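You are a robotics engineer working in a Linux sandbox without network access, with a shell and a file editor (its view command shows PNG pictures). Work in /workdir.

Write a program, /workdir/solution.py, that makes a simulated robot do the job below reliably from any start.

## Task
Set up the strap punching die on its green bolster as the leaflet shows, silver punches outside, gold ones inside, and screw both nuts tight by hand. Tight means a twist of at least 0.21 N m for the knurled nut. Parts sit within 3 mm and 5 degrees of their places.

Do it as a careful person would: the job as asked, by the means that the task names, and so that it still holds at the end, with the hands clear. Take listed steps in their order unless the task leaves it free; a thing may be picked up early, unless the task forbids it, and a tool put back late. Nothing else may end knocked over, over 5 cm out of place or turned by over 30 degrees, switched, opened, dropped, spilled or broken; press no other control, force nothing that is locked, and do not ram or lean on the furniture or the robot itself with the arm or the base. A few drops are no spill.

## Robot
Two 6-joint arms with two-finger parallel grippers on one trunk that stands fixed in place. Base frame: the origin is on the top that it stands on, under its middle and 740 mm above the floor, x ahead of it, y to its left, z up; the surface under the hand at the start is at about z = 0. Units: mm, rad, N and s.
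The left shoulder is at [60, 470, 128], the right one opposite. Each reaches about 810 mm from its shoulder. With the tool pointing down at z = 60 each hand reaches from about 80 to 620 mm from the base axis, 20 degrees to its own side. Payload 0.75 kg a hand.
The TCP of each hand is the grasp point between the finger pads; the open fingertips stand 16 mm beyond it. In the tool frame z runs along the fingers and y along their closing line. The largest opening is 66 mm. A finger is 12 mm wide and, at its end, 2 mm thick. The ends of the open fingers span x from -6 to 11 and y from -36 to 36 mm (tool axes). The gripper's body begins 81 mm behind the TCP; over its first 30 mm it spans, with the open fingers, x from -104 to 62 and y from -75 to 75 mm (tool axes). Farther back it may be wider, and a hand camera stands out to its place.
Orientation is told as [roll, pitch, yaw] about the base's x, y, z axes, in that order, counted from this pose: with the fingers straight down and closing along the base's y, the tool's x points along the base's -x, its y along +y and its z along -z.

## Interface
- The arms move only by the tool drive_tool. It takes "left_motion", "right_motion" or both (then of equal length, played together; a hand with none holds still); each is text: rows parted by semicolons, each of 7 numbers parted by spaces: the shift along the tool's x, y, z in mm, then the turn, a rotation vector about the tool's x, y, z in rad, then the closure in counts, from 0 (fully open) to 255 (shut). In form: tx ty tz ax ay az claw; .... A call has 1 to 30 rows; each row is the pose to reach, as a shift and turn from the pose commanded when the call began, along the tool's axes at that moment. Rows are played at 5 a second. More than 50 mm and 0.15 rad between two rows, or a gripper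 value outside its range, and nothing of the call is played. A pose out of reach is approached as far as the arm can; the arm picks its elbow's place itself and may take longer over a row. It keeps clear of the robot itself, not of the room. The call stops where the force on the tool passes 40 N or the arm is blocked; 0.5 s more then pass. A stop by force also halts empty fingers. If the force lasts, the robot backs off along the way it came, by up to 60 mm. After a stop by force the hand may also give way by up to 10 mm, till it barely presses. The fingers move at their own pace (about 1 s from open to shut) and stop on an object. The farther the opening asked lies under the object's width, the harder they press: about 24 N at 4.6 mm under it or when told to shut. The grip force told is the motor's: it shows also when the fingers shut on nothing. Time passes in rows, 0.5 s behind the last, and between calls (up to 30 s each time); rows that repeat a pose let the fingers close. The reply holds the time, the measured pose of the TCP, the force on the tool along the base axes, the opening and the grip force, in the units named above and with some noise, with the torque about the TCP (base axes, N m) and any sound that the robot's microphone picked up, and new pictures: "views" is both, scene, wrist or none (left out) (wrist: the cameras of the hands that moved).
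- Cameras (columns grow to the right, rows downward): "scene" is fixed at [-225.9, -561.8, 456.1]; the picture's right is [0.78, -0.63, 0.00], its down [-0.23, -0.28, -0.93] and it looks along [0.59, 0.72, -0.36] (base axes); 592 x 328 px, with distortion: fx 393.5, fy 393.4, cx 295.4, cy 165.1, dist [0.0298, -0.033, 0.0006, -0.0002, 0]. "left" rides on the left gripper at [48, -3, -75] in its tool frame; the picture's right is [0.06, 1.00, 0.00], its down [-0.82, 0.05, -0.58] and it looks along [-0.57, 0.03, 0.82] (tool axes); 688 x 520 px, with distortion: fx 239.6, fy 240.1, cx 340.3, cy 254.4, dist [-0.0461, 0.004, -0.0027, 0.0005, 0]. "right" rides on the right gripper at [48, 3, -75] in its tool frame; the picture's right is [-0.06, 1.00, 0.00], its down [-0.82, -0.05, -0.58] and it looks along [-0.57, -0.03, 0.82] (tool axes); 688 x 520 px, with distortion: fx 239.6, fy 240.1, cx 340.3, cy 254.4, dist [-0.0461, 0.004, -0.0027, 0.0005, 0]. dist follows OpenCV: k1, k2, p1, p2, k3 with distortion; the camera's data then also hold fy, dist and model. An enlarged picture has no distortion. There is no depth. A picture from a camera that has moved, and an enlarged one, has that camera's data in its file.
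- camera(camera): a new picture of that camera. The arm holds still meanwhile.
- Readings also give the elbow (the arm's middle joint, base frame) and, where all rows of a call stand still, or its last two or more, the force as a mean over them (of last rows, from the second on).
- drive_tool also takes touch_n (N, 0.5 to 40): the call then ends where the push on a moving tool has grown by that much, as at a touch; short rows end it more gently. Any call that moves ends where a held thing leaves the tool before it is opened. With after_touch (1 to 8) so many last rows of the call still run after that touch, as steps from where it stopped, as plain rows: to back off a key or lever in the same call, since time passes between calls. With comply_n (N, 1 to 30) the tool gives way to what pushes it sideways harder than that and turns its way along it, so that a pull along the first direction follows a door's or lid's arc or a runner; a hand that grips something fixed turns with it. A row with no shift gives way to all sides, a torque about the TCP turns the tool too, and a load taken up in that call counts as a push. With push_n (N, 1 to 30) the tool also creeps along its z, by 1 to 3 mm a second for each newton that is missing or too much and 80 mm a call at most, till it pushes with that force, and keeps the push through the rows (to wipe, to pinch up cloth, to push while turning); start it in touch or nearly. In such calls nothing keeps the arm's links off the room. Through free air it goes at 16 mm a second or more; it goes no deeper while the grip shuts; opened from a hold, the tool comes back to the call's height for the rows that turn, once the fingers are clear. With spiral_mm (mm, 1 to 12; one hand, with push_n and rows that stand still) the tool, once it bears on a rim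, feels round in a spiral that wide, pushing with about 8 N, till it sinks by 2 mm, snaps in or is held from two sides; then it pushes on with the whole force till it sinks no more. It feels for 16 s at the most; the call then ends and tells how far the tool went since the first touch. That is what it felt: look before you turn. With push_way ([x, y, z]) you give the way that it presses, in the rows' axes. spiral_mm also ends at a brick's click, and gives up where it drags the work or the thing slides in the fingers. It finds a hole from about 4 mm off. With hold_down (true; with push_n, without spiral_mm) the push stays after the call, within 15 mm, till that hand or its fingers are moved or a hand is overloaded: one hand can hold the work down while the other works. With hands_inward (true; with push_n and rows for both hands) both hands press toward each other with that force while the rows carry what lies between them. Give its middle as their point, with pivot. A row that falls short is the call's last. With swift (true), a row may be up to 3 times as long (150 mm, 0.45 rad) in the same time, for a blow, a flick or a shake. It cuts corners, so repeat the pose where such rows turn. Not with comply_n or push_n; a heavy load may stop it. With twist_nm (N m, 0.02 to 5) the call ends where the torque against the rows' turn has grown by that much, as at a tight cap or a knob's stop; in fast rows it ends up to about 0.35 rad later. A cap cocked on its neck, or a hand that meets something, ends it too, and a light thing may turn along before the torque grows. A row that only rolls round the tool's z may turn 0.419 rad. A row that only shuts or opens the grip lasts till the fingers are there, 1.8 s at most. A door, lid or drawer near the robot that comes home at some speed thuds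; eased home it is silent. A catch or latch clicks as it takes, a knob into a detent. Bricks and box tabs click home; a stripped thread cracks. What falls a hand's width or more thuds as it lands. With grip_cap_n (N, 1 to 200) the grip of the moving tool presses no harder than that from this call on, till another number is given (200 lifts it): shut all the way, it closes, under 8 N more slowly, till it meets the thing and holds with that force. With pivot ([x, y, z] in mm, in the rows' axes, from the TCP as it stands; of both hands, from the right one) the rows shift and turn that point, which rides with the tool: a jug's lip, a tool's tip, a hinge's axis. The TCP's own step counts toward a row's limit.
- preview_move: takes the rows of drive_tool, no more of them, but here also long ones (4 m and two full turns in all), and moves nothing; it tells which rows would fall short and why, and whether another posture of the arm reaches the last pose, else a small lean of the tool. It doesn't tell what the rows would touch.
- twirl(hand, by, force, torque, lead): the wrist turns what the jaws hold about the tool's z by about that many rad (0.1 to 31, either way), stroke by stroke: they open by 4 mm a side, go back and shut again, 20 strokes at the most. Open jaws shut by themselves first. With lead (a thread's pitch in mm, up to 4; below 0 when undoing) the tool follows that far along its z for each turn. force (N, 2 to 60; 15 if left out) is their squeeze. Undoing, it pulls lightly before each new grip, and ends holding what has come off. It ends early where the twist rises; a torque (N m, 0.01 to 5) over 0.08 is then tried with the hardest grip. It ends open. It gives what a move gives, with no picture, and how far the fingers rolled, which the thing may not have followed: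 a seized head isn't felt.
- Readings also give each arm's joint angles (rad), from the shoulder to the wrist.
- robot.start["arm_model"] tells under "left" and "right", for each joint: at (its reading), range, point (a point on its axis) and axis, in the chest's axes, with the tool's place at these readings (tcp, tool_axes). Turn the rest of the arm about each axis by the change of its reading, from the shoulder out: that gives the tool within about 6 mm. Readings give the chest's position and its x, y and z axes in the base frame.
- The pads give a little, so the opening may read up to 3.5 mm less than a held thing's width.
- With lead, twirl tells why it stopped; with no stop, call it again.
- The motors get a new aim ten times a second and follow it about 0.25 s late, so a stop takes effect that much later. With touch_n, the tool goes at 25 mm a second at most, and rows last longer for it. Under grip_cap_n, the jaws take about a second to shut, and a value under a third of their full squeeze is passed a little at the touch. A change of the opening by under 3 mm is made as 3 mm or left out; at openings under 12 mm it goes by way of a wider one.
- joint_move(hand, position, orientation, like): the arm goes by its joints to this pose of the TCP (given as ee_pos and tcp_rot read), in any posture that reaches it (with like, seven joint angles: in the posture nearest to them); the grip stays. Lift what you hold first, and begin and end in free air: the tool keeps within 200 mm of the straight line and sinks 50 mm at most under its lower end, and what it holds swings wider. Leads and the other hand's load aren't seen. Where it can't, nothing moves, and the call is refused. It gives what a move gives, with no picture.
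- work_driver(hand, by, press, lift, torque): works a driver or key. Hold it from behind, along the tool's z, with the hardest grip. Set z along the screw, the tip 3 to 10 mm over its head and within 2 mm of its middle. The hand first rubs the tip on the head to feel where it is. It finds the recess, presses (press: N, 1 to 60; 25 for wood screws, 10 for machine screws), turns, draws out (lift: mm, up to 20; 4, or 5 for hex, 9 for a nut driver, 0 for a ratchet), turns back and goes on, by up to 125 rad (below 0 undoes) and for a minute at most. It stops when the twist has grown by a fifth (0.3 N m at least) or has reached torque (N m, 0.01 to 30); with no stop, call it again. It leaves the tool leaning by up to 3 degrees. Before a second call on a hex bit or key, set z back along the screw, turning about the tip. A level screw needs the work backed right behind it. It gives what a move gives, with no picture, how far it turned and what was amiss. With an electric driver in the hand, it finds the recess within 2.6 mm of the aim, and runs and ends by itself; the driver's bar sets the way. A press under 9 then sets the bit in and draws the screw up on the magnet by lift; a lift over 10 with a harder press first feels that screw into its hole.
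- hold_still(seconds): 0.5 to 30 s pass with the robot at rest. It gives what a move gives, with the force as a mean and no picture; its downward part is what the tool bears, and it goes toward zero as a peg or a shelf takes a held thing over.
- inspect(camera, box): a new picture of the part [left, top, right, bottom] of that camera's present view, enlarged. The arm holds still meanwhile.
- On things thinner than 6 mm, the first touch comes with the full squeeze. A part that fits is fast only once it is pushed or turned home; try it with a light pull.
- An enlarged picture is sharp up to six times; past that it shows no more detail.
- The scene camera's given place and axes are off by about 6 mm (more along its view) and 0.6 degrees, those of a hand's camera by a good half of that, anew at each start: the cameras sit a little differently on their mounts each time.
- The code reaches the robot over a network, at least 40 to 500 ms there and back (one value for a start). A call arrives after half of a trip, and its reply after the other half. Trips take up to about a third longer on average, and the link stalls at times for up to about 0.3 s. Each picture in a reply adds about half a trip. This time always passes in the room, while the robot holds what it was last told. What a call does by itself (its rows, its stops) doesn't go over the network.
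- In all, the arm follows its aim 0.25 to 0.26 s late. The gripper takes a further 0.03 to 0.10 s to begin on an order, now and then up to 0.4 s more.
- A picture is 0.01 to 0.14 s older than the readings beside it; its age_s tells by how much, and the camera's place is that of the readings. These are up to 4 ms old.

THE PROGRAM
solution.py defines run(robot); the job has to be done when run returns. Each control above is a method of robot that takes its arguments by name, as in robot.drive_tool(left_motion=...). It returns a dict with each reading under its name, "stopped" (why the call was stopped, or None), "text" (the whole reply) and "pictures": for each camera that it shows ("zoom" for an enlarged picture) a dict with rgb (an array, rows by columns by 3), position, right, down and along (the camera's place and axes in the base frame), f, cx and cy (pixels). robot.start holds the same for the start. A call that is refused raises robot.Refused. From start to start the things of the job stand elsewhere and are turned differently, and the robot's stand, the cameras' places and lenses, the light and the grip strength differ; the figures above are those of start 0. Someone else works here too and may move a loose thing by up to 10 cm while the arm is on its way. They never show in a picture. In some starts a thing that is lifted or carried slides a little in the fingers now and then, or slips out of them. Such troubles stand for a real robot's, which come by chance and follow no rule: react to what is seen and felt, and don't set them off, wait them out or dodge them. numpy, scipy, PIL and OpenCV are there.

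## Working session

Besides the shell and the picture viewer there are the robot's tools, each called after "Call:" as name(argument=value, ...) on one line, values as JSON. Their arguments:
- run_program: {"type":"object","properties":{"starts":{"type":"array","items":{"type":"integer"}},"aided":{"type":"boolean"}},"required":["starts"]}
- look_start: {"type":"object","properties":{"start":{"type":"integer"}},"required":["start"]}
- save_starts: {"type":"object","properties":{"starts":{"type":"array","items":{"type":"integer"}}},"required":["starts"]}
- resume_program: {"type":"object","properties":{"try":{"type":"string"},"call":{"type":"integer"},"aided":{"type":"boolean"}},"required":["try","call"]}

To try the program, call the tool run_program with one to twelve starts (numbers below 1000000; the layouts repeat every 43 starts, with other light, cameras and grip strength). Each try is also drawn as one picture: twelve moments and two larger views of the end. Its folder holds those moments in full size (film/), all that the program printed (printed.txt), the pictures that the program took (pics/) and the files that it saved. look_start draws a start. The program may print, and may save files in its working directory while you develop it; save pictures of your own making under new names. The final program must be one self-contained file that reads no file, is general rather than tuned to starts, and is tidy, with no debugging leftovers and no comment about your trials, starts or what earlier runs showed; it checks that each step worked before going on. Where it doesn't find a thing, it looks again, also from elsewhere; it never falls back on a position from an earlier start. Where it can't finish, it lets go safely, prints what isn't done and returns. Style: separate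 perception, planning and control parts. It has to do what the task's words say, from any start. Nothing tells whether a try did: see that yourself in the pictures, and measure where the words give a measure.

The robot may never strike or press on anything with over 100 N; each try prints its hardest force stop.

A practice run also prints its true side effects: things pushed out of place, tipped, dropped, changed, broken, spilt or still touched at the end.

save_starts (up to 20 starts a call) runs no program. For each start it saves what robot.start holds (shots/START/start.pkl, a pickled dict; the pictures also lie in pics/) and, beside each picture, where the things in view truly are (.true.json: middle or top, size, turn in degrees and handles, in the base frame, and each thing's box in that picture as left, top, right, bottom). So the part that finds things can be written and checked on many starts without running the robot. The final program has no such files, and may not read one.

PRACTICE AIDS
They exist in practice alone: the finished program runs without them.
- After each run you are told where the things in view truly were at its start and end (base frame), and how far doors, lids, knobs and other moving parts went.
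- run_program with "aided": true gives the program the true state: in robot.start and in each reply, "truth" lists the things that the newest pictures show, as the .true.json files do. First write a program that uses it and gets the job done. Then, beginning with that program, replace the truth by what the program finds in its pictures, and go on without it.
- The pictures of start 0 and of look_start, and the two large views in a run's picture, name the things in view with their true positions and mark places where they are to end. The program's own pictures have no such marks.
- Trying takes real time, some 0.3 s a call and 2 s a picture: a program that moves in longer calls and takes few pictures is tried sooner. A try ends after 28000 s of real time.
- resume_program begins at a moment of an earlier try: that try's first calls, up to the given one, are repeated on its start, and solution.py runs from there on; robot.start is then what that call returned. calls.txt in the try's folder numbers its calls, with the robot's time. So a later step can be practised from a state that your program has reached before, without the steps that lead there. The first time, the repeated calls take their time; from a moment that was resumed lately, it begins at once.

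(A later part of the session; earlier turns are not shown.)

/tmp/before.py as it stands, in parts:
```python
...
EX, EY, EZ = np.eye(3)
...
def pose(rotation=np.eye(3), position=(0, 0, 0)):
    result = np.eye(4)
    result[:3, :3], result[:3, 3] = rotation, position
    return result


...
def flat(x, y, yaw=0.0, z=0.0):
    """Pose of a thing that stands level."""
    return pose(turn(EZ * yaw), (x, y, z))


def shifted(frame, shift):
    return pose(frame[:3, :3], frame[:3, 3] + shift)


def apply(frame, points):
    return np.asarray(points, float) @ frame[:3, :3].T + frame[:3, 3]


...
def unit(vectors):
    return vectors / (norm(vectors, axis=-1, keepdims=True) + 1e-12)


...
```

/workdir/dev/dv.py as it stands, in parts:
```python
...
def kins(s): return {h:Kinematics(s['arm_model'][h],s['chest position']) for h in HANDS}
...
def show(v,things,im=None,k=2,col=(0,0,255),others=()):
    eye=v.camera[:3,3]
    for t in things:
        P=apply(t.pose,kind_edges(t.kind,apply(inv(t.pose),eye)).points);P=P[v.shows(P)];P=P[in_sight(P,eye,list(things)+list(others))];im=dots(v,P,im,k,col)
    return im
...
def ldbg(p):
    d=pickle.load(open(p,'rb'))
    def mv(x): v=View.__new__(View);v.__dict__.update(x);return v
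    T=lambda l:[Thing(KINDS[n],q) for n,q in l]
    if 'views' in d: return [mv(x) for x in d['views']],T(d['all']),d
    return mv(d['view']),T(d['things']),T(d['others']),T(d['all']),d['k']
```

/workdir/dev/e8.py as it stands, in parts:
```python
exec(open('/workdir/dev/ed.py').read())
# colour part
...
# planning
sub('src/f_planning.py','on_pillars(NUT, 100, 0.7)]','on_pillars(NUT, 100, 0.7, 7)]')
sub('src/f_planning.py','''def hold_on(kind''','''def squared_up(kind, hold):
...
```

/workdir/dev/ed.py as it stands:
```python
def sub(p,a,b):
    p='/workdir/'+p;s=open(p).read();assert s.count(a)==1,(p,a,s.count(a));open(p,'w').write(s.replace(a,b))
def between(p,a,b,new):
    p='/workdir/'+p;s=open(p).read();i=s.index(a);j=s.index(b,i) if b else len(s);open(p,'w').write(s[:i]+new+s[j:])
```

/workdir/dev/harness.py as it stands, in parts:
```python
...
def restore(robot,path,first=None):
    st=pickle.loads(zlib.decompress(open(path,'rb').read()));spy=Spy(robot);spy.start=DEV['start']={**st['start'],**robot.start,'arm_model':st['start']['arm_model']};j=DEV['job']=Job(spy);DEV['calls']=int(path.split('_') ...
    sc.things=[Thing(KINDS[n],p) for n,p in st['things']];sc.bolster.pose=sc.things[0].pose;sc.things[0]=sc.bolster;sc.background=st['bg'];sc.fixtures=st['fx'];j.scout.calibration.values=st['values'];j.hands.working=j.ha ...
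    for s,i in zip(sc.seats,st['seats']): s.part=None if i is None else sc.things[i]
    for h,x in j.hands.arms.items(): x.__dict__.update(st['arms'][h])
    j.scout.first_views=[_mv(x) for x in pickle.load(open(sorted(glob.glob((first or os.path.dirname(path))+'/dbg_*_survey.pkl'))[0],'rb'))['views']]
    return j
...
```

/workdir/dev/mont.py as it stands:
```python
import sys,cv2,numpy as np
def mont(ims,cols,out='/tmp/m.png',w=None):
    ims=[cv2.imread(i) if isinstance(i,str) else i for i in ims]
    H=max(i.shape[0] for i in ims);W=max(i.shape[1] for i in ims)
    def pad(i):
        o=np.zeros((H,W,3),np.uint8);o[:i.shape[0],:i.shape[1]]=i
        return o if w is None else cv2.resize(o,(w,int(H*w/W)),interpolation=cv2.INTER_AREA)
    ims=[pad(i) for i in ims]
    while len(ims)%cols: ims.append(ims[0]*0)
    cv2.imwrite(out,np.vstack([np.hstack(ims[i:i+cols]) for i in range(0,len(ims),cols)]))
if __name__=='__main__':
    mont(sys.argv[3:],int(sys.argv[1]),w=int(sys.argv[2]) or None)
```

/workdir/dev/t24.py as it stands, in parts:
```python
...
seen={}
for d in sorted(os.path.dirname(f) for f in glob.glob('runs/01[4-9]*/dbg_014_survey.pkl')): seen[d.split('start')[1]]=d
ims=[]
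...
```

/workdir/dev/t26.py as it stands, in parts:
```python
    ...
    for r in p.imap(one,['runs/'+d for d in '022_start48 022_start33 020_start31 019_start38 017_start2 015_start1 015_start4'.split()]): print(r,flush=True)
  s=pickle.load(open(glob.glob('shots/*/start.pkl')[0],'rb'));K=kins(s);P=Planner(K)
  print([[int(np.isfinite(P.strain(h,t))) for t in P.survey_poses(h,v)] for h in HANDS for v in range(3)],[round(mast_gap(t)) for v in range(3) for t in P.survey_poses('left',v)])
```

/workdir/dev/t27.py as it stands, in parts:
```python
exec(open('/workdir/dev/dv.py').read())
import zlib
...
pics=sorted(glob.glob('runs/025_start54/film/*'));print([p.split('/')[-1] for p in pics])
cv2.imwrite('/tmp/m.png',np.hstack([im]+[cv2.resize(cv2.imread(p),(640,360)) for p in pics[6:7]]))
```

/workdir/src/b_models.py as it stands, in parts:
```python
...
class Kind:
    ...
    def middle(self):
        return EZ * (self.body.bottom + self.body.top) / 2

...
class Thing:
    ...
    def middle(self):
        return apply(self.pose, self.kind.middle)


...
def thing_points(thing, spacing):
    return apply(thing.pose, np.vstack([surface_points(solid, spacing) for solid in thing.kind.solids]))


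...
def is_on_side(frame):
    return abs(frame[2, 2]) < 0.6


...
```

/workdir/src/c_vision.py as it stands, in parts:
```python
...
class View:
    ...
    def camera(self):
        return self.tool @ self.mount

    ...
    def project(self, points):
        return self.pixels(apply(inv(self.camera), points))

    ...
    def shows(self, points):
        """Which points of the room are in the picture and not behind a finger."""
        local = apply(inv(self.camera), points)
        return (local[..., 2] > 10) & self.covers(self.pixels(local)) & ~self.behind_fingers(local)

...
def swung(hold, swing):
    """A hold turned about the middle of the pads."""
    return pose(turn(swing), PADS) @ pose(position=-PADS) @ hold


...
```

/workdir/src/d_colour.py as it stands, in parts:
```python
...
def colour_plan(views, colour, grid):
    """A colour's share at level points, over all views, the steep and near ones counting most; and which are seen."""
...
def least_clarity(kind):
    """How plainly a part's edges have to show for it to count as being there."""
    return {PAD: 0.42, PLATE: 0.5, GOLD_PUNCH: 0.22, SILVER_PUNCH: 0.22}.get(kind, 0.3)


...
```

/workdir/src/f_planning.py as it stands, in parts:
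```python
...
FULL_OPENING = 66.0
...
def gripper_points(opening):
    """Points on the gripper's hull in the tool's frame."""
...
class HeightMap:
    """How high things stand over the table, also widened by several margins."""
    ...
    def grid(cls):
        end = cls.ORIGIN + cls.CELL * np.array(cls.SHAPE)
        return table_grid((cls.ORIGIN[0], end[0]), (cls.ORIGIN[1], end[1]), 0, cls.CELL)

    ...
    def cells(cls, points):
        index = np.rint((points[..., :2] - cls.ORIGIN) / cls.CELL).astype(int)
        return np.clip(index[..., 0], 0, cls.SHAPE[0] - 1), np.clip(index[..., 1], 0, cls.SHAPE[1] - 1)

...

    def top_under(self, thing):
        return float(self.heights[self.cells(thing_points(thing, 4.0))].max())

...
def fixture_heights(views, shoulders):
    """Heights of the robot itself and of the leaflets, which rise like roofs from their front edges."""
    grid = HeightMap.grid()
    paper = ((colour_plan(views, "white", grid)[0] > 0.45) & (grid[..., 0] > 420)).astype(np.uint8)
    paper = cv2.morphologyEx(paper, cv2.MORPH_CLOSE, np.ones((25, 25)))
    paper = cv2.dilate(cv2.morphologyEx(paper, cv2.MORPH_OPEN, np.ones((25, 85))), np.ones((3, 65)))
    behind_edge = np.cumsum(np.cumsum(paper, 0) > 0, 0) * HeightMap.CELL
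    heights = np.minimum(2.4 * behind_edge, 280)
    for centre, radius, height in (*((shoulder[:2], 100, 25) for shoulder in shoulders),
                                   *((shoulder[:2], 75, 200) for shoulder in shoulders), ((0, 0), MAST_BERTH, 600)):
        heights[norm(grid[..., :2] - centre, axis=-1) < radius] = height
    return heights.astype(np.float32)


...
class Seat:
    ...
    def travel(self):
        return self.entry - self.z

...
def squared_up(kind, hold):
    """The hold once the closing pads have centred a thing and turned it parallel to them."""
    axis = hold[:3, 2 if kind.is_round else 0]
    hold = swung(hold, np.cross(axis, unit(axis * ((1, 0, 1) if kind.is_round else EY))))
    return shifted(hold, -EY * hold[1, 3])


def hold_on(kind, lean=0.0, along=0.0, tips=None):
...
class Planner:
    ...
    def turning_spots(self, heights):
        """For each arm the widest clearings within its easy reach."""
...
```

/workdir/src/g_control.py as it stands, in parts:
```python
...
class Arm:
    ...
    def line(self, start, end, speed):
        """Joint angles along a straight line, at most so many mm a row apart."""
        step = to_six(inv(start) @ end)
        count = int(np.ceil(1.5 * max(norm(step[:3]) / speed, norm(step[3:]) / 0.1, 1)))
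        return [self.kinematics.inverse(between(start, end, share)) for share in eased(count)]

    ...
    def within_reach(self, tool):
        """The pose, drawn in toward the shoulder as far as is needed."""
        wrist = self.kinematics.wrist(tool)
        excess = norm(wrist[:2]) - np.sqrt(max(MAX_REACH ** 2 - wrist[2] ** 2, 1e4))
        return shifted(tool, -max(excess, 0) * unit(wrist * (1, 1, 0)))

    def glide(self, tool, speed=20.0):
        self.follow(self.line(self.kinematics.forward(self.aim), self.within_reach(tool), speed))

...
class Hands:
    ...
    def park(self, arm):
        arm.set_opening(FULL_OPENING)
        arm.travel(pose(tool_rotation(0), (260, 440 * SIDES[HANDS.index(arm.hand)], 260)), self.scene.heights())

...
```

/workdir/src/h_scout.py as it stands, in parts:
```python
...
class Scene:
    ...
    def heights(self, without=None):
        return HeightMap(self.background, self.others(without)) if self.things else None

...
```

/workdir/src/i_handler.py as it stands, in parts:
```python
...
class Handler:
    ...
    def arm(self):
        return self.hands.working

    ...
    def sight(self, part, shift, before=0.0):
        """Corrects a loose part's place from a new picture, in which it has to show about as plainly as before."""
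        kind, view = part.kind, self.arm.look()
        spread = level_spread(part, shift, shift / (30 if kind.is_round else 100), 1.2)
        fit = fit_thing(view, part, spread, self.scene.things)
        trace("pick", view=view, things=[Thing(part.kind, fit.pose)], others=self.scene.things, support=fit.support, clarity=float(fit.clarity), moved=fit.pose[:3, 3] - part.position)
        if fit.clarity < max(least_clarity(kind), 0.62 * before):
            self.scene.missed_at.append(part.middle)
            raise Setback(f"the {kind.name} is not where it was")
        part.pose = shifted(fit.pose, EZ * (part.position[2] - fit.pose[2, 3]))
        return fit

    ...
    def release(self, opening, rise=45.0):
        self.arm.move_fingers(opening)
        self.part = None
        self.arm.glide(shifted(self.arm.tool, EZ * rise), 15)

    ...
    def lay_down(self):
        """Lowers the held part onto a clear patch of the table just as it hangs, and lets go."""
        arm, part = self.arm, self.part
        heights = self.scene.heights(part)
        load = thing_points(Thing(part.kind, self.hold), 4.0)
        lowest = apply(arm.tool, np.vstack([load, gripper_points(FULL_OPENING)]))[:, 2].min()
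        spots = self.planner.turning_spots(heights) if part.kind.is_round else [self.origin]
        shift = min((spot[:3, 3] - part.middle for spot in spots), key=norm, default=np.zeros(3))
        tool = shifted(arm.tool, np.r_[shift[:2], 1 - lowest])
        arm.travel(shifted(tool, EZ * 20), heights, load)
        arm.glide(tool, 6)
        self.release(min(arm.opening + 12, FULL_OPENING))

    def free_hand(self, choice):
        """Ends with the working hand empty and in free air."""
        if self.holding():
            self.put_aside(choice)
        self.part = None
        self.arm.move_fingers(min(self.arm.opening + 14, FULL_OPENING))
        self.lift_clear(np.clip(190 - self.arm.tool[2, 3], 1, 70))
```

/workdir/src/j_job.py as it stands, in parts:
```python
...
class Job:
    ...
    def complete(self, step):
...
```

```bash
cd /workdir && cat > /tmp/e1.py <<'E'
exec(open('/workdir/dev/ed.py').read())
sub('src/f_planning.py','''    hold = swung(hold, np.cross(axis, unit(axis * ((1, 0, 1) if kind.is_round else EY))))
    return shifted''','''    hold = swung(hold, np.cross(axis, unit(axis * ((1, 0, 1) if kind.is_round else EY))))
    if kind.is_round:
        hold = hold @ flat(0, 0, np.arctan2(hold[1, 1], hold[1, 0]))
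    return shifted''')
sub('src/f_planning.py','''    """The hold once the closing pads have centred a thing and turned it parallel to them."""''',
 '''    """The hold once the closing pads have centred a thing and brought its x axis onto their closing line."""''')
sub('src/f_planning.py','''    def top_under(self, thing):''','''    def headroom(self, points):
        """How far the points can come down before they touch something."""
        return (points[:, 2] - self.widened[1][self.cells(points)]).min()

    def top_under(self, thing):''')
between('src/i_handler.py','''        load = thing_points(Thing(part.kind, self.hold), 4.0)
        lowest''','''    def free_hand''','''        opening = min(arm.opening + 12, FULL_OPENING)
        load = thing_points(Thing(part.kind, self.hold), 4.0)
        hull = np.vstack([load, gripper_points(round(opening))])
        spots = self.planner.turning_spots(heights) if part.kind.is_round else [self.origin]
        tools = [arm.within_reach(shifted(arm.tool, (spot[:3, 3] - part.middle) * (1, 1, 0))) for spot in spots]
        tool = max(tools, key=lambda each: heights.headroom(apply(each, hull)) - 0.02 * norm(each - arm.tool),
                   default=arm.tool)
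        tool = shifted(tool, EZ * (1 - heights.headroom(apply(tool, hull))))
        arm.travel(shifted(tool, EZ * 20), heights, load)
        arm.glide(tool, 6)
        self.release(opening)

''')
sub('src/f_planning.py','''    paper = cv2.dilate(cv2.morphologyEx(paper, cv2.MORPH_OPEN, np.ones((25, 85))), np.ones((3, 65)))
''','''    paper = cv2.morphologyEx(paper, cv2.MORPH_OPEN, np.ones((25, 85)))
    fringe = cv2.dilate(paper, np.ones((1, 51))) & (colour_plan(views, "table", grid)[0] < 0.45)
    paper = cv2.dilate(paper | fringe, np.ones((3, 15)))
''')
E
python3 /tmp/e1.py && grep -n -B2 -A16 "^def colour_plan" src/d_colour.py; sed -n 1,140p src/b_models.py
```

```text
78-
79-
80:def colour_plan(views, colour, grid):
81-    """A colour's share at level points, over all views, the steep and near ones counting most; and which are seen."""
82-    total, weights = np.zeros(grid.shape[:2]), np.zeros(grid.shape[:2])
83-    for view in views:
84-        sight = view.camera[:3, 3] - grid
85-        weight = view.shows(grid) * (sight[..., 2] / norm(sight, axis=-1)) ** 6 / np.sum(sight ** 2, -1)
86-        total += weight * view.colours.share(colour, view.project(grid))
87-        weights += weight
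88-    return (total / (weights + 1e-15)).astype(np.float32), (weights > 0).astype(np.float32)
89-
90-
91-def plan_matches(views, kind, count, x_range=TABLE_X, y_range=TABLE_Y, base=0.0, is_free=None):
92-    """Level poses at which a patch of the kind's colour and plan shows, the best first, with their scores."""
93-    body = kind.body
94-    cell = 1.5 if kind is NUT else 2.0 if kind.is_round else 3.0
95-    size = np.ceil((np.hypot(body.half_x + abs(body.x), body.half_y) + 20) / cell) * cell
96-    height = body.top if kind in (NUT, BOLSTER) else (body.bottom + body.top) / 2
# ======================================================================================
# Models of the things
# ======================================================================================


@dataclass(frozen=True)
class Prism:
    """An upright solid with a rounded rectangle for its plan; it may have a chamfer or fillet and a tapered point."""
    half_x: float
    half_y: float
    radius: float
    bottom: float
    top: float
    x: float = 0.0
    y: float = 0.0
    chamfer: float = 0.0
    fillet: float = 0.0
    taper: float = 0.0
    point: float = 0.0

    def inset(self, z):
        return (np.clip(z - self.top + self.chamfer + self.fillet, 0, self.chamfer + self.fillet)
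                + np.interp(z, (self.bottom, self.bottom + self.point), (self.taper, 0)))

    def plan_distance(self, points):
        dx = np.abs(points[..., 0] - self.x) - (self.half_x - self.radius)
        dy = np.abs(points[..., 1] - self.y) - (self.half_y - self.radius)
        return np.hypot(np.maximum(dx, 0), np.maximum(dy, 0)) + np.minimum(np.maximum(dx, dy), 0) - self.radius

    def contains(self, points, margin=0.0):
        z = points[..., 2]
        within_plan = self.plan_distance(points) + self.inset(z) < margin
        return within_plan & (z > self.bottom - margin) & (z < self.top + margin)

    def outline(self, z):
        """Points round the plan at height z, with their outward normals; corners are left out."""
        if self.radius == self.half_x == self.half_y:
            count = int(np.clip(4 * self.radius, 24, 36))
            angles = (np.arange(count) + 0.5) * 2 * np.pi / count
            normals = np.c_[np.cos(angles), np.sin(angles), 0 * angles]
            return normals * (self.radius - self.inset(z)) + (self.x, self.y, z), normals
        points, normals = [], []
        for normal, along, depth, length in ((EX, EY, self.half_x, self.half_y), (EY, EX, self.half_y, self.half_x)):
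            span = length - self.radius - 2
            steps = np.linspace(-span, span, int(np.clip(span / 1.8, 5, 36)))
            for side in (1, -1):
                points.append(side * depth * normal + steps[:, None] * along)
                normals.append(np.tile(side * normal, (len(steps), 1)))
        return np.vstack(points) + (self.x, self.y, z), np.vstack(normals)


def box(width, length, bottom, top, x=0.0, y=0.0, corner=0.0):
    return Prism(width / 2, length / 2, corner, bottom, top, x, y)


def rod(diameter, bottom, top, x=0.0, y=0.0, **bevels):
    return Prism(diameter / 2, diameter / 2, diameter / 2, bottom, top, x, y, **bevels)


@dataclass(frozen=True)
class Kind:
    """What a thing looks like. Its frame lies in the middle of its underside, y along its length."""
    name: str
    colour: str
    solids: tuple
    holes: tuple = ()
    labels: tuple = ()

    @property
    def body(self):
        return self.solids[0]

    @property
    def is_round(self):
        return self.body.half_x == self.body.half_y

    @property
    def middle(self):
        return EZ * (self.body.bottom + self.body.top) / 2

    @property
    def has_shank(self):
        return self.body.bottom > 10


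BOLSTER_TOP, POCKET_FLOOR, PILLAR_Y, PILLAR_TOP, STUD_TOP = 22.0, 18.0, 88.0, 98.0, 114.5
PEG_HOLES = ((42.0, 40.0), (42.0, -40.0))
INNER_Y, OUTER_Y, PLATE_HEIGHT = 16.0, 48.0, 38.0
STAND_TOP = 44.0
STAND_HOLES = tuple(itertools.product((-25.0, 25.0), (-44.0, 0.0, 44.0)))
SIDES = (1, -1)

BOLSTER = Kind(
    "bolster", "green",
    (box(110, 250, 0, BOLSTER_TOP, x=5, corner=8),
     *(rod(12, BOLSTER_TOP, PILLAR_TOP, y=side * PILLAR_Y) for side in SIDES),
     *(rod(8, PILLAR_TOP, STUD_TOP, y=side * PILLAR_Y) for side in SIDES)),
    (box(41.2, 131.2, POCKET_FLOOR, BOLSTER_TOP), *(rod(8.6, 8, BOLSTER_TOP, x, y) for x, y in PEG_HOLES)),
    (box(16.3, 110.3, BOLSTER_TOP, BOLSTER_TOP, x=-37),))
STAND = Kind("punch stand", "wood", (box(84, 132, 0, STAND_TOP),),
             tuple(rod(9, 5, STAND_TOP, x, y) for x, y in STAND_HOLES))
PAD = Kind("cutting pad", "white", (box(40, 130, 0, 12),))
PLATE = Kind(
    "guide plate", "blue", (box(40, 208, 0, 12),),
    (*(rod(8.8, 0, 12, y=side * y) for side in SIDES for y in (INNER_Y, OUTER_Y)),
     *(rod(12.8, 0, 12, y=side * PILLAR_Y) for side in SIDES)))
BAR = Kind("striker bar", "black", (box(30, 208, 0, 10),),
           tuple(rod(12.8, 0, 10, y=side * PILLAR_Y) for side in SIDES))
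BUSH = Kind("spacer bush", "gold", (rod(24, 0, 16),), (rod(12.8, 0, 16),))
SPRING = Kind("die spring", "red", (rod(25, 0, 40),), (rod(13.6, 0, 40),))
NUT = Kind("knurled nut", "light", (rod(29.6, 3.5, 15), rod(19, 0, 3.5)), (rod(8.6, 0, 15),))
PEG = Kind("gauge peg", "gold", (rod(16, 14, 30, fillet=1.7), rod(8, 0, 14, taper=0.5, point=0.5)))
GOLD_PUNCH = Kind("gold punch", "gold", (rod(14, 39, 57, chamfer=1), rod(8, 6.5, 39), rod(3, 0, 6.5)))
SILVER_PUNCH = Kind("silver punch", "steel", (rod(14, 39, 57, chamfer=1), rod(8, 0, 39, taper=1.5, point=6)))
PUNCHES = (GOLD_PUNCH, SILVER_PUNCH)
EMPTY_HOLE = Kind("empty hole", "black", (), (rod(9, 5, STAND_TOP),))


def depth_in_stand(kind):
    """The height of a peg's or punch's lower end when it hangs in the stand by its head."""
    return STAND_TOP - kind.body.bottom


@dataclass(eq=False)
class Thing:
    kind: Kind
    pose: np.ndarray

    @property
    def position(self):
        return self.pose[:3, 3]

    @property
    def middle(self):
        return apply(self.pose, self.kind.middle)


def face_points(x_range, y_range, z, spacing):
    xs, ys = (np.linspace(*span, int(abs(span[1] - span[0]) / spacing) + 2) for span in (x_range, y_range))
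    return np.stack(np.meshgrid(xs, ys, [z]), -1).reshape(-1, 3)
```

```bash
cd /workdir && sed -i "s#runs/01\[4-9\]\*/dbg_014_survey.pkl#runs/0[12]*/dbg_014_survey.pkl#" dev/t24.py && python3 - <<'E'
import glob,os
print(sorted({os.path.dirname(f).split('start')[1] for f in glob.glob('/workdir/runs/0[12]*/dbg_014_survey.pkl')}))
print(sorted({os.path.dirname(f)[14:] for f in glob.glob('/workdir/runs/0*/dbg_*_survey.pkl')})[:80])
E
nproc; df -h /workdir | tail -1
```

```text
['0', '1', '16', '17', '18', '19', '2', '20', '21', '22', '23', '24', '25', '26', '27', '28', '29', '3', '30', '31', '32', '33', '34', '35', '36', '38', '39', '4', '48', '5', '53', '54', '55', '56', '57', '58', '6', '7', '8', '9']
['014_start1', '014_start18', '014_start4', '014_start5', '014_start7', '015_start0', '015_start1', '015_start3', '015_start4', '015_start5', '015_start7', '016_start2', '016_start6', '016_start8', '016_start9', '017_start0', '017_start2', '017_start6', '017_start7', '017_start8', '017_start9', '018_start16', '018_start17', '018_start19', '018_start20', '018_start21', '018_start22', '019_start23', '019_start24', '019_start26', '019_start27', '019_start38', '019_start39', '020_start24', '020_start25', '020_start28', '020_start29', '020_start30', '020_start31', '021_start24', '022_start32', '022_start33', '022_start34', '022_start35', '022_start36', '022_start48', '024_start48', '025_start53', '025_start54', '025_start55', '025_start56', '025_start57', '025_start58']
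2
/dev/vda        252G   22G   60G  27% /
```

```bash
cd /workdir && python3 - <<'E'
import glob,json
print(sorted(int(d.split('/')[1]) for d in glob.glob('shots/*')))
for f in sorted(glob.glob('shots/5/pics/*.true.json')):
    d=json.load(open(f))
    for t in (d if isinstance(d,list) else d.get('things',[])):
        if 'leaf' in t['name'] or 'sheet' in t['name']: print(f,t)
E
```

```text
[0, 1, 2, 3, 4, 5, 6, 7, 8, 9, 10, 11, 12, 13, 14, 15, 16, 17, 18, 19, 20, 21, 22, 23, 24, 25, 26, 27, 28, 29, 30, 31, 32, 33, 34, 35, 36, 37, 38, 39]
```

```bash
cd /workdir && cat > dev/t30.py <<'E'
exec(open('/workdir/dev/dv.py').read())
import os,multiprocessing as mp
s=pickle.load(open(glob.glob('shots/*/start.pkl')[0],'rb'));K=kins(s)
seen={}
for d in sorted(os.path.dirname(f) for f in glob.glob('runs/0[12]*/dbg_014_survey.pkl')): seen[int(d.split('start')[1])%43]=d
def one(d):
    vs,al,_=ldbg(d+'/dbg_014_survey.pkl');grid=HeightMap.grid()
    new=fixture_heights(vs,[k.shoulder for k in K.values()])>0
    paper = ((colour_plan(vs, "white", grid)[0] > 0.45) & (grid[..., 0] > 420)).astype(np.uint8)
    paper = cv2.morphologyEx(paper, cv2.MORPH_CLOSE, np.ones((25, 25)))
    paper = cv2.dilate(cv2.morphologyEx(paper, cv2.MORPH_OPEN, np.ones((25, 85))), np.ones((3, 65)))
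    old=np.cumsum(paper,0)>0
    tot=np.zeros(grid.shape);W=np.zeros(grid.shape[:2])
    for v in vs:
        sight=v.camera[:3,3]-grid;w=v.shows(grid)*(sight[...,2]/norm(sight,axis=-1))**14/np.sum(sight**2,-1);u=v.project(grid).astype(np.float32)
        tot+=w[...,None]*cv2.remap(np.asarray(v.rgb,np.float32),u[...,0],u[...,1],cv2.INTER_LINEAR);W+=w
    im=np.ascontiguousarray((tot/(W[...,None]+1e-30))[...,::-1]).astype(np.uint8)
    for m,c in((old,(0,0,255)),(new,(255,0,0))):
        cv2.drawContours(im,cv2.findContours(m.astype(np.uint8),cv2.RETR_LIST,cv2.CHAIN_APPROX_NONE)[0],-1,c,2)
    im=np.ascontiguousarray(im[::-1,::-1][50:190,60:640]);im=cv2.resize(im,None,fx=.66,fy=.66,interpolation=cv2.INTER_AREA);cv2.putText(im,d.split('start')[1],(3,85),0,.5,(0,0,0),1)
    return np.pad(im,((1,1),(1,1),(0,0)))
with mp.Pool(2) as p: ims=p.map(one,seen.values())
ims+=[ims[0]*0]*(-len(ims)%4);cv2.imwrite('/tmp/m.png',np.vstack([np.hstack(ims[i:i+4]) for i in range(0,len(ims),4)]))
E
rm -f /tmp/m.png; time python3 dev/t30.py
```

```text
real	2m35.395s
user	4m39.922s
sys	0m16.522s
```

View /tmp/m.png

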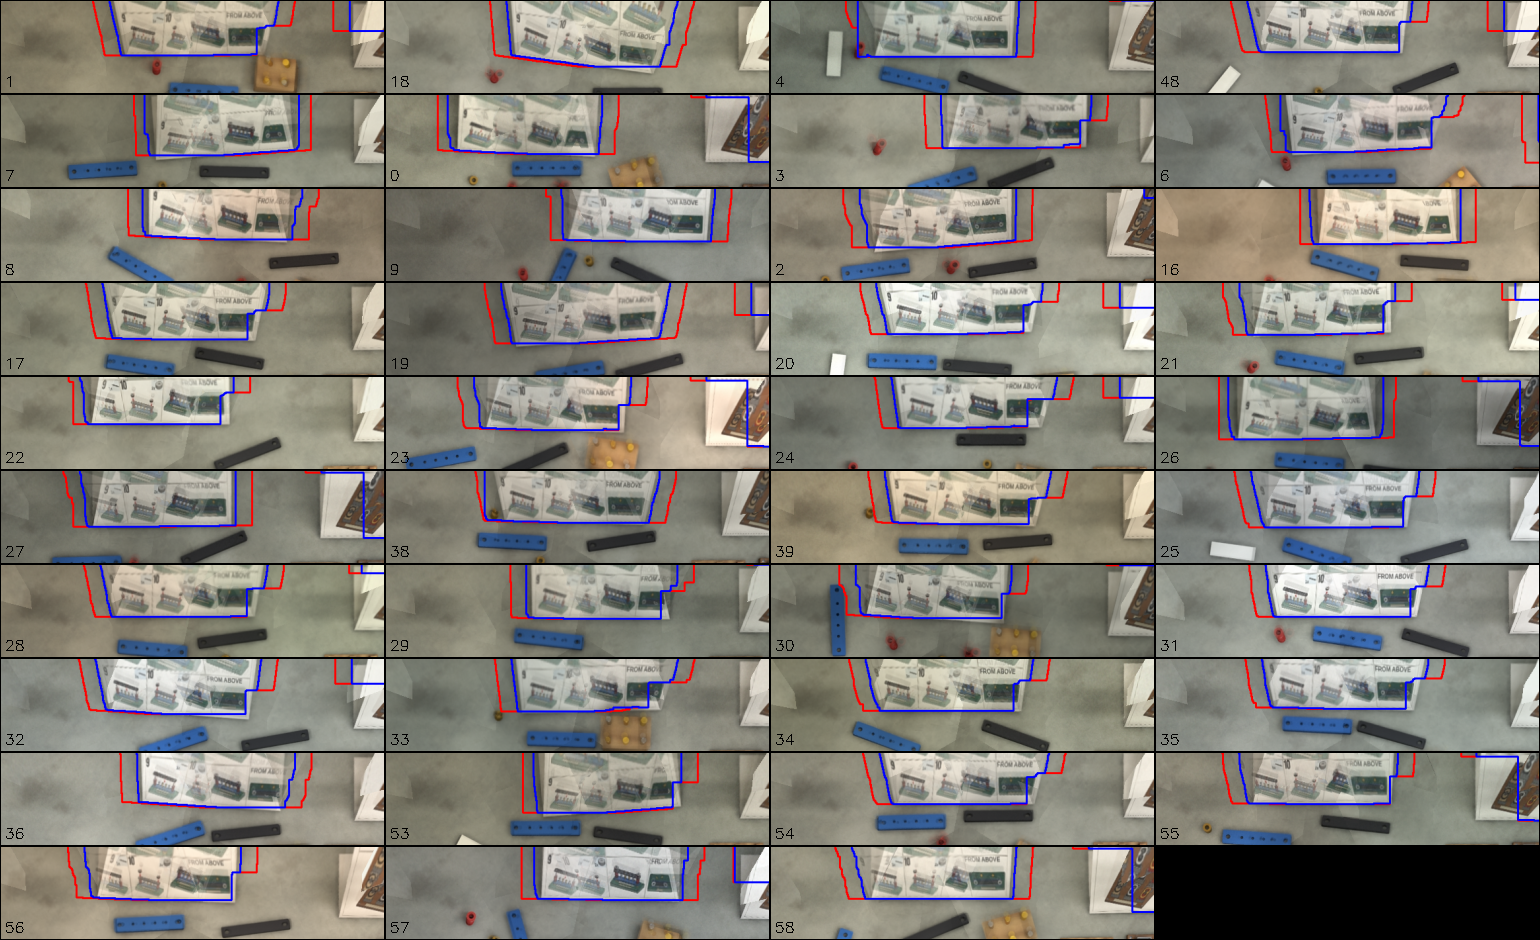

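```bash
cd /workdir && cat dev/res24.py; cat dev/build.py; grep -n "^ *27[7-9]\|^ *28[01]" runs/025_start54/calls.txt | cut -c1-150
```

```text
def run(robot):
    j=restore(robot,'/workdir/runs/020_start24/state_58.pkl');DEV['calls']=72
    j.hands.working=j.hands.arms['left']
    j.hands.arms['right'].anchor();j.hands.working.lose_track()
    try:
        j.handler.free_hand(0);j.scout.search(j.scene.steps[0],0);j.assemble();print('done')
    except Exception as e: print(traceback.format_exc()[-500:])
import sys,glob
# usage: build.py [-u letters] extra files...
a=sys.argv[1:];use=None
if a and a[0]=='-u': use=a[1];a=a[2:]
fs=[f for f in sorted(glob.glob('/workdir/src/*.py')) if use is None or f.split('/')[-1][0] in use]
open('/workdir/solution.py','w').write('\n\n'.join(open(f).read() for f in fs+a))
277:277 555.6 s drive_tool
278:278 555.6 s camera
279:279 555.9 s inspect
280:280 562.7 s drive_tool
281:281 567.5 s drive_tool
```

```bash
cd /workdir && cat > dev/res54.py <<'E'
def run(robot):
    j=restore(robot,'/workdir/runs/025_start54/state_279.pkl')
    try:
        for step in j.scene.steps[:3]: j.complete(step)
        j.hands.park(j.hands.working);print('done')
    except Exception as e: print(traceback.format_exc()[-500:])
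E
python3 dev/build.py dev/harness.py dev/res54.py && python3 -c "import solution"
```

```text
(no output)
```

Call:
resume_program(try="025_start54", call=279)

```text
start 54: the program ran to its end; ended at 794 s after 139 calls; force stops 0; side effects: none; picture: runs/026_start54/film.png
truly, at the start (base frame, mm): cutting pad middle [209.0, 68.0, 6.0], turned -111.0 degrees; guide plate middle [458.0, 152.0, 6.0], turned -89.0 degrees; striker bar middle [477.0, -112.0, 5.0], turned -89.0 degrees; wide hole punch middle [370.0, -183.0, 34.0], turned -116.0 degrees; fine hole punch middle [351.0, -222.0, 34.0], turned -116.0 degrees; fine hole punch middle [325.0, -160.0, 34.0], turned -116.0 degrees; wide hole punch middle [286.0, -239.0, 34.0], turned -116.0 degrees; gauge peg middle [306.0, -200.0, 45.0], turned -116.0 degrees; spacer bush middle [328.0, 262.0, 8.0], turned -102.0 degrees; die spring middle [393.0, 60.0, 20.0], turned 129.0 degrees; gauge peg middle [331.0, -261.0, 45.0], turned -116.0 degrees; die spring middle [298.0, 202.0, 20.0], turned -34.0 degrees; knurled nut middle [194.0, -82.0, 8.0], turned -147.0 degrees; punch stand middle [328.0, -211.0, 22.0], turned -116.0 degrees; leaflet middle [609.0, -10.0, 133.0], turned -90.0 degrees; slotted loop middle [350.0, -420.0, 24.0], turned 1.0 degrees
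truly, at the end (base frame, mm): cutting pad middle [315.0, -10.0, 24.0], turned -90.0 degrees; guide plate middle [458.0, 152.0, 6.0], turned -89.0 degrees; striker bar middle [477.0, -112.0, 5.0], turned -89.0 degrees; wide hole punch middle [369.0, -183.0, 34.0], turned -117.0 degrees; fine hole punch middle [349.0, -222.0, 34.0], turned -117.0 degrees; fine hole punch middle [325.0, -161.0, 34.0], turned -117.0 degrees; wide hole punch middle [285.0, -239.0, 34.0], turned -117.0 degrees; gauge peg middle [357.0, -50.0, 23.0], turned 30.0 degrees; spacer bush middle [315.0, 78.0, 30.0], turned -90.0 degrees; die spring middle [393.0, 60.0, 20.0], turned 129.0 degrees; gauge peg middle [357.0, 30.0, 23.0], turned 144.0 degrees; spacer bush middle [315.0, -98.0, 30.0], turned 143.0 degrees; die spring middle [298.0, 202.0, 20.0], turned -34.0 degrees; knurled nut middle [194.0, -82.0, 8.0], turned -147.0 degrees; knurled nut middle [80.0, -147.0, 8.0], turned 89.0 degrees; slotted loop middle [260.0, -420.0, 24.0], turned -1.0 degrees
done
```

```bash
cd /workdir && python3 dev/sum.py 026_start54 | cut -c1-260; grep -n "plan\|setback" runs/026_start54/trace.txt | cut -c1-200; grep -n "pick\|grip" runs/025_start54/trace.txt | sed -n '/^18[0-9]\|^22[0-9]/p' | cut -c1-160
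```

```text
== 026_start54
1 t0 peg r,54 c15.6 tilt[180.  90.] p5p5p5h7h8
9 t596 peg r,35 c1.20 tilt[90.  0.] p5p4p4h8h8Lh9 d8.5 H3/9
23 t640 peg r,11 c4.09 p5p5p3h7h8Lh8Lh9Lh8 d0.7 h9 d6.9 H5/14 ck0.63(-0.1,0.4,0.0)
48 t686 bush l,0 c0.55 p6p5p5h8h8Lh9 d6.0 H2/5 ck0.61(0.2,-0.3,1.0)
64 t735 bush r,11 c1.63 p6p5p5h9h9Lh9 d6.0 H2/4 ck0.51(-0.3,0.4,1.2)
1:1 c279 t0 plan kind=gauge peg y=40.00 cost=15.63 to=[ 435. -293.    8.] drag=False tilts=[180.  90.] how=('right', 54)
9:9 c299 t596 plan kind=gauge peg y=40.00 cost=1.20 to=[ 339.06 -259.21   30.  ] drag=False tilts=[90.  0.] how=('right', 35)
23:23 c324 t640 plan kind=gauge peg y=40.00 cost=4.09 to=[364.71  32.21   8.  ] drag=False tilts=[0. 0.] how=('right', 11)
48:48 c359 t686 plan kind=spacer bush y=88.00 cost=0.55 to=[322.64  80.14  22.  ] drag=False tilts=[0. 0.] how=('left', 0)
64:64 c387 t735 plan kind=spacer bush y=-88.00 cost=1.63 to=[322.92 -95.86  22.  ] drag=False tilts=[0. 0.] how=('right', 11)
181:181 c388 t756 pick support=0.69 clarity=0.43 moved=[ 0.87 -0.12  1.  ]
182:182 c389 t758 grip opening=14.60 miss=[-0.97  0.22  1.3 ]
186:186 c403 t784 pick support=0.64 clarity=0.44 moved=[ 1.94  0.34 -1.58]
187:187 c406 t789 pick support=0.45 clarity=0.30 moved=[-0.42  0.6  -0.42]
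223:223 c504 t997 pick support=0.54 clarity=0.38 moved=[ 2.65  0.19 -1.56]
224:224 c507 t1002 pick support=0.45 clarity=0.30 moved=[ 0.22  0.29 -0.18]
226:226 c509 t1004 pick support=0.41 clarity=0.25 moved=[-0.3  -0.08 -0.63]
```

```bash
cd /workdir && cat > /tmp/v.py <<'E'
exec(open('/workdir/dev/dv.py').read())
ims=[]
for n in (186,187,223,224,226):
    v,th,ot,al,k=ldbg('runs/025_start54/dbg_%03d_pick.pkl'%n)
    u=v.project(th[0].middle[None])[0];K=6
    im=show(v,th,k=K,col=(255,0,255));raw=cv2.resize(v.rgb[...,::-1].astype(np.uint8),None,fx=K,fy=K,interpolation=cv2.INTER_CUBIC)
    r=int(1.6*22*v.f/norm(v.camera[:3,3]-th[0].middle)*K) if hasattr(v,'f') else 300
    c=lambda a:cv2.resize(cv2.getRectSubPix(np.ascontiguousarray(a).astype(np.uint8),(2*r,2*r),(float(u[0]*K),float(u[1]*K))),(300,300))
    ims.append(np.vstack([c(raw),c(im)]));print(n,th[0].middle,th[0].pose[:3,2],k)
cv2.imwrite('/tmp/m.png',np.hstack(ims))
E
rm -f /tmp/m.png; python3 /tmp/v.py; grep -n -A6 "^def least_clarity\|^def sure_clarity" src/*.py; grep -i "peg" runs/025_start54/*.txt | grep -i "turned" | tail -2 | cut -c1-300
```

```text
186 [ 195.83 -193.91    6.42] [-0.11  0.99  0.  ] {'support': 0.6436781609195402, 'clarity': 0.4415785074234009, 'moved': array([ 1.94,  0.34, -1.58])}
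187 [ 195.9  -193.25    7.58] [-0.08  1.    0.  ] {'support': 0.4482758620689655, 'clarity': 0.2993445098400116, 'moved': array([-0.42,  0.6 , -0.42])}
223 [ 196.01 -193.75    6.44] [-0.11  0.99  0.  ] {'support': 0.5402298850574713, 'clarity': 0.3832549750804901, 'moved': array([ 2.65,  0.19, -1.56])}
224 [ 195.84 -193.51    7.82] [-0.13  0.99  0.  ] {'support': 0.4482758620689655, 'clarity': 0.30339348316192627, 'moved': array([ 0.22,  0.29, -0.18])}
226 [ 195.98 -193.53    7.37] [-0.11  0.99  0.  ] {'support': 0.41379310344827586, 'clarity': 0.2544895112514496, 'moved': array([-0.3 , -0.08, -0.63])}
src/d_colour.py:193:def least_clarity(kind):
src/d_colour.py-194-    """How plainly a part's edges have to show for it to count as being there."""
src/d_colour.py-195-    return {PAD: 0.42, PLATE: 0.5, GOLD_PUNCH: 0.22, SILVER_PUNCH: 0.22}.get(kind, 0.3)
src/d_colour.py-196-
src/d_colour.py-197-
src/d_colour.py:198:def sure_clarity(kind):
src/d_colour.py-199-    """How plainly a part that is sought has to show for the search to end."""
src/d_colour.py-200-    return 0.6 if kind in (PAD, PLATE) else 0.42
src/d_colour.py-201-
src/d_colour.py-202-
src/d_colour.py-203-def stand_contents(views, stand, kinds):
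src/d_colour.py-204-    """Deals the wanted pegs and punches to the stand's holes by the colour and shape of the heads that show."""
```

View /tmp/m.png

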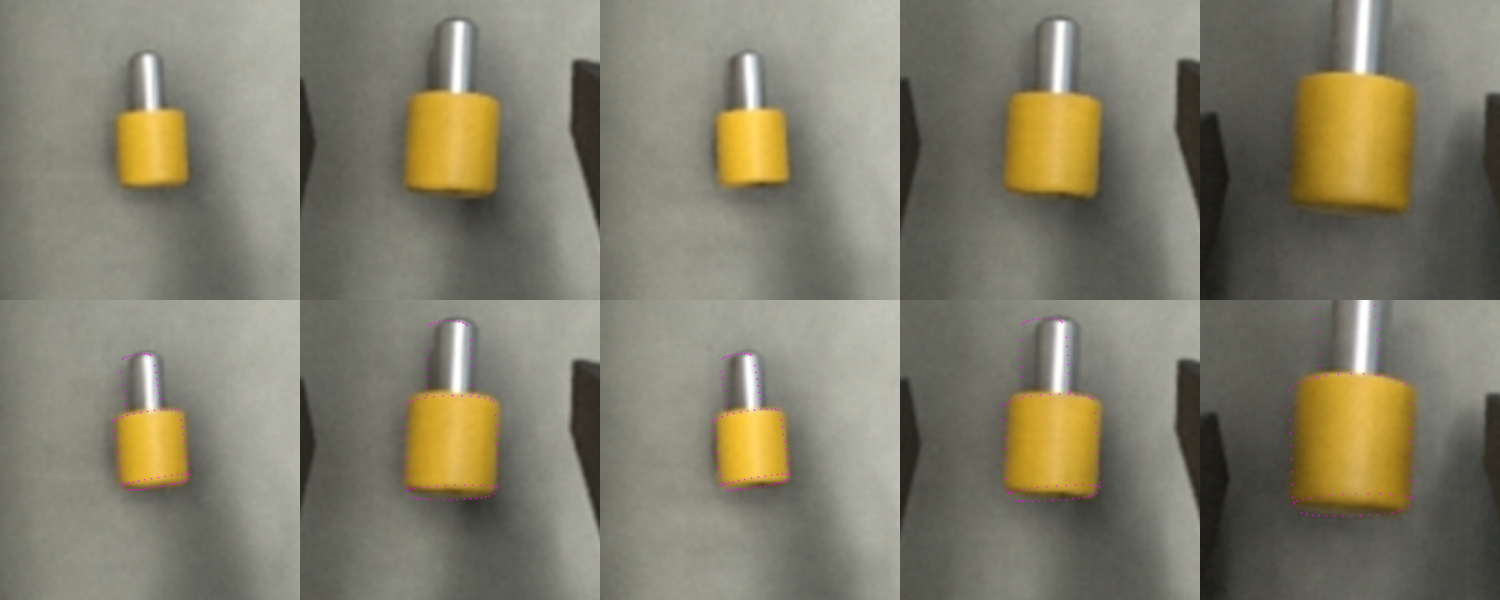

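```bash
cd /workdir && cat > /tmp/e2.py <<'E'
exec(open('/workdir/dev/ed.py').read())
sub('src/i_handler.py','''        if fit.clarity < max(least_clarity(kind), 0.62 * before):''','''        if fit.clarity < max(least_clarity(kind) * (0.7 if is_on_side(part.pose) else 1), 0.62 * before):''')
E
python3 /tmp/e2.py; for d in runs/00[5-9]* runs/01* runs/020* runs/022*; do [ -f $d/trace.txt ] && grep -H "setback" $d/trace.txt | grep -v "DROP\|purpose" | head -2 | sed 's#runs/##; s#/trace.txt:[0-9]* c[0-9]*##; s/setback what=//' | cut -c1-110; done
```

```text
014_start1 t301 the gauge peg sits too askew in the hand
014_start1 t305 the gauge peg sits too askew in the hand
014_start18 t879 the die spring is not where it was
014_start18 t925 no die spring was found
014_start4 t209 the cutting pad sits too askew in the hand
014_start4 t238 the cutting pad sits too askew in the hand
014_start5 t216 the cutting pad sits too askew in the hand
014_start5 t244 the cutting pad sits too askew in the hand
014_start7 t229 the right arm did not arrive: stopped in row 6 (right hand): the held thing left the tool; the
014_start7 t488 the gauge peg is not home yet
015_start0 t174 the cutting pad is not where it was
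015_start0 t213 the cutting pad cannot be reached
015_start1 t396 the left arm did not arrive: stopped in row 6 (left hand): the held thing left the tool; the c
015_start3 t684 the gold punch is not home yet
015_start7 t759 the left arm did not arrive: stopped in row 5 (left hand): the held thing left the tool; the c
015_start7 t837 the die spring is not where it was
017_start2 t757 the die spring is not where it was
017_start6 t532 the right arm did not arrive: stopped in row 8 (right hand): the held thing left the tool; the
017_start6 t1288 the knurled nut has not stayed on its stud
017_start7 t189 the cutting pad is not where it was
017_start8 t598 the right arm did not arrive: stopped in row 6 (right hand): the held thing left the tool; the
017_start8 t1288 the knurled nut has not stayed on its stud
017_start9 t341 the cutting pad would not go into place
017_start9 t895 no silver punch was found
018_start16 t312 the cutting pad cannot be reached
018_start16 t455 the cutting pad cannot be reached
018_start19 t661 no gauge peg was found
018_start19 t833 no gauge peg was found
018_start20 t750 the spacer bush is not where it was
018_start20 t1071 the right arm did not arrive: stopped in row 7 (right hand): the held thing left the tool; t
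018_start21 t446 the gauge peg is not where it was
018_start21 t1380 no gold punch was found
018_start22 t1581 the knurled nut would not go into place
019_start23 t502 the left arm did not arrive: stopped in row 7 (left hand): the held thing left the tool; the 
019_start24 t730 the striker bar cannot be reached
019_start24 t790 the striker bar cannot be reached
019_start26 t163 the cutting pad is not where it was
019_start27 t489 the right arm did not arrive: stopped in row 6 (right hand): the held thing left the tool; th
019_start39 t913 the right arm did not arrive: it fell short
020_start24 t169 the left arm did not arrive: stopped in row 3 (left hand): the held thing left the tool; the 
020_start24 t244 the cutting pad is not where it was
022_start32 t402 the guide plate is not where it was
022_start32 t808 the right arm did not arrive: stopped in row 5 (right hand): the held thing left the tool; th
022_start34 t924 the striker bar is not where it was
022_start36 t566 the silver punch does not show in its place
022_start48 t851 the right arm did not arrive: stopped in row 9 (right hand): the held thing left the tool; th
022_start48 t1174 the right arm did not arrive: it fell short
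```

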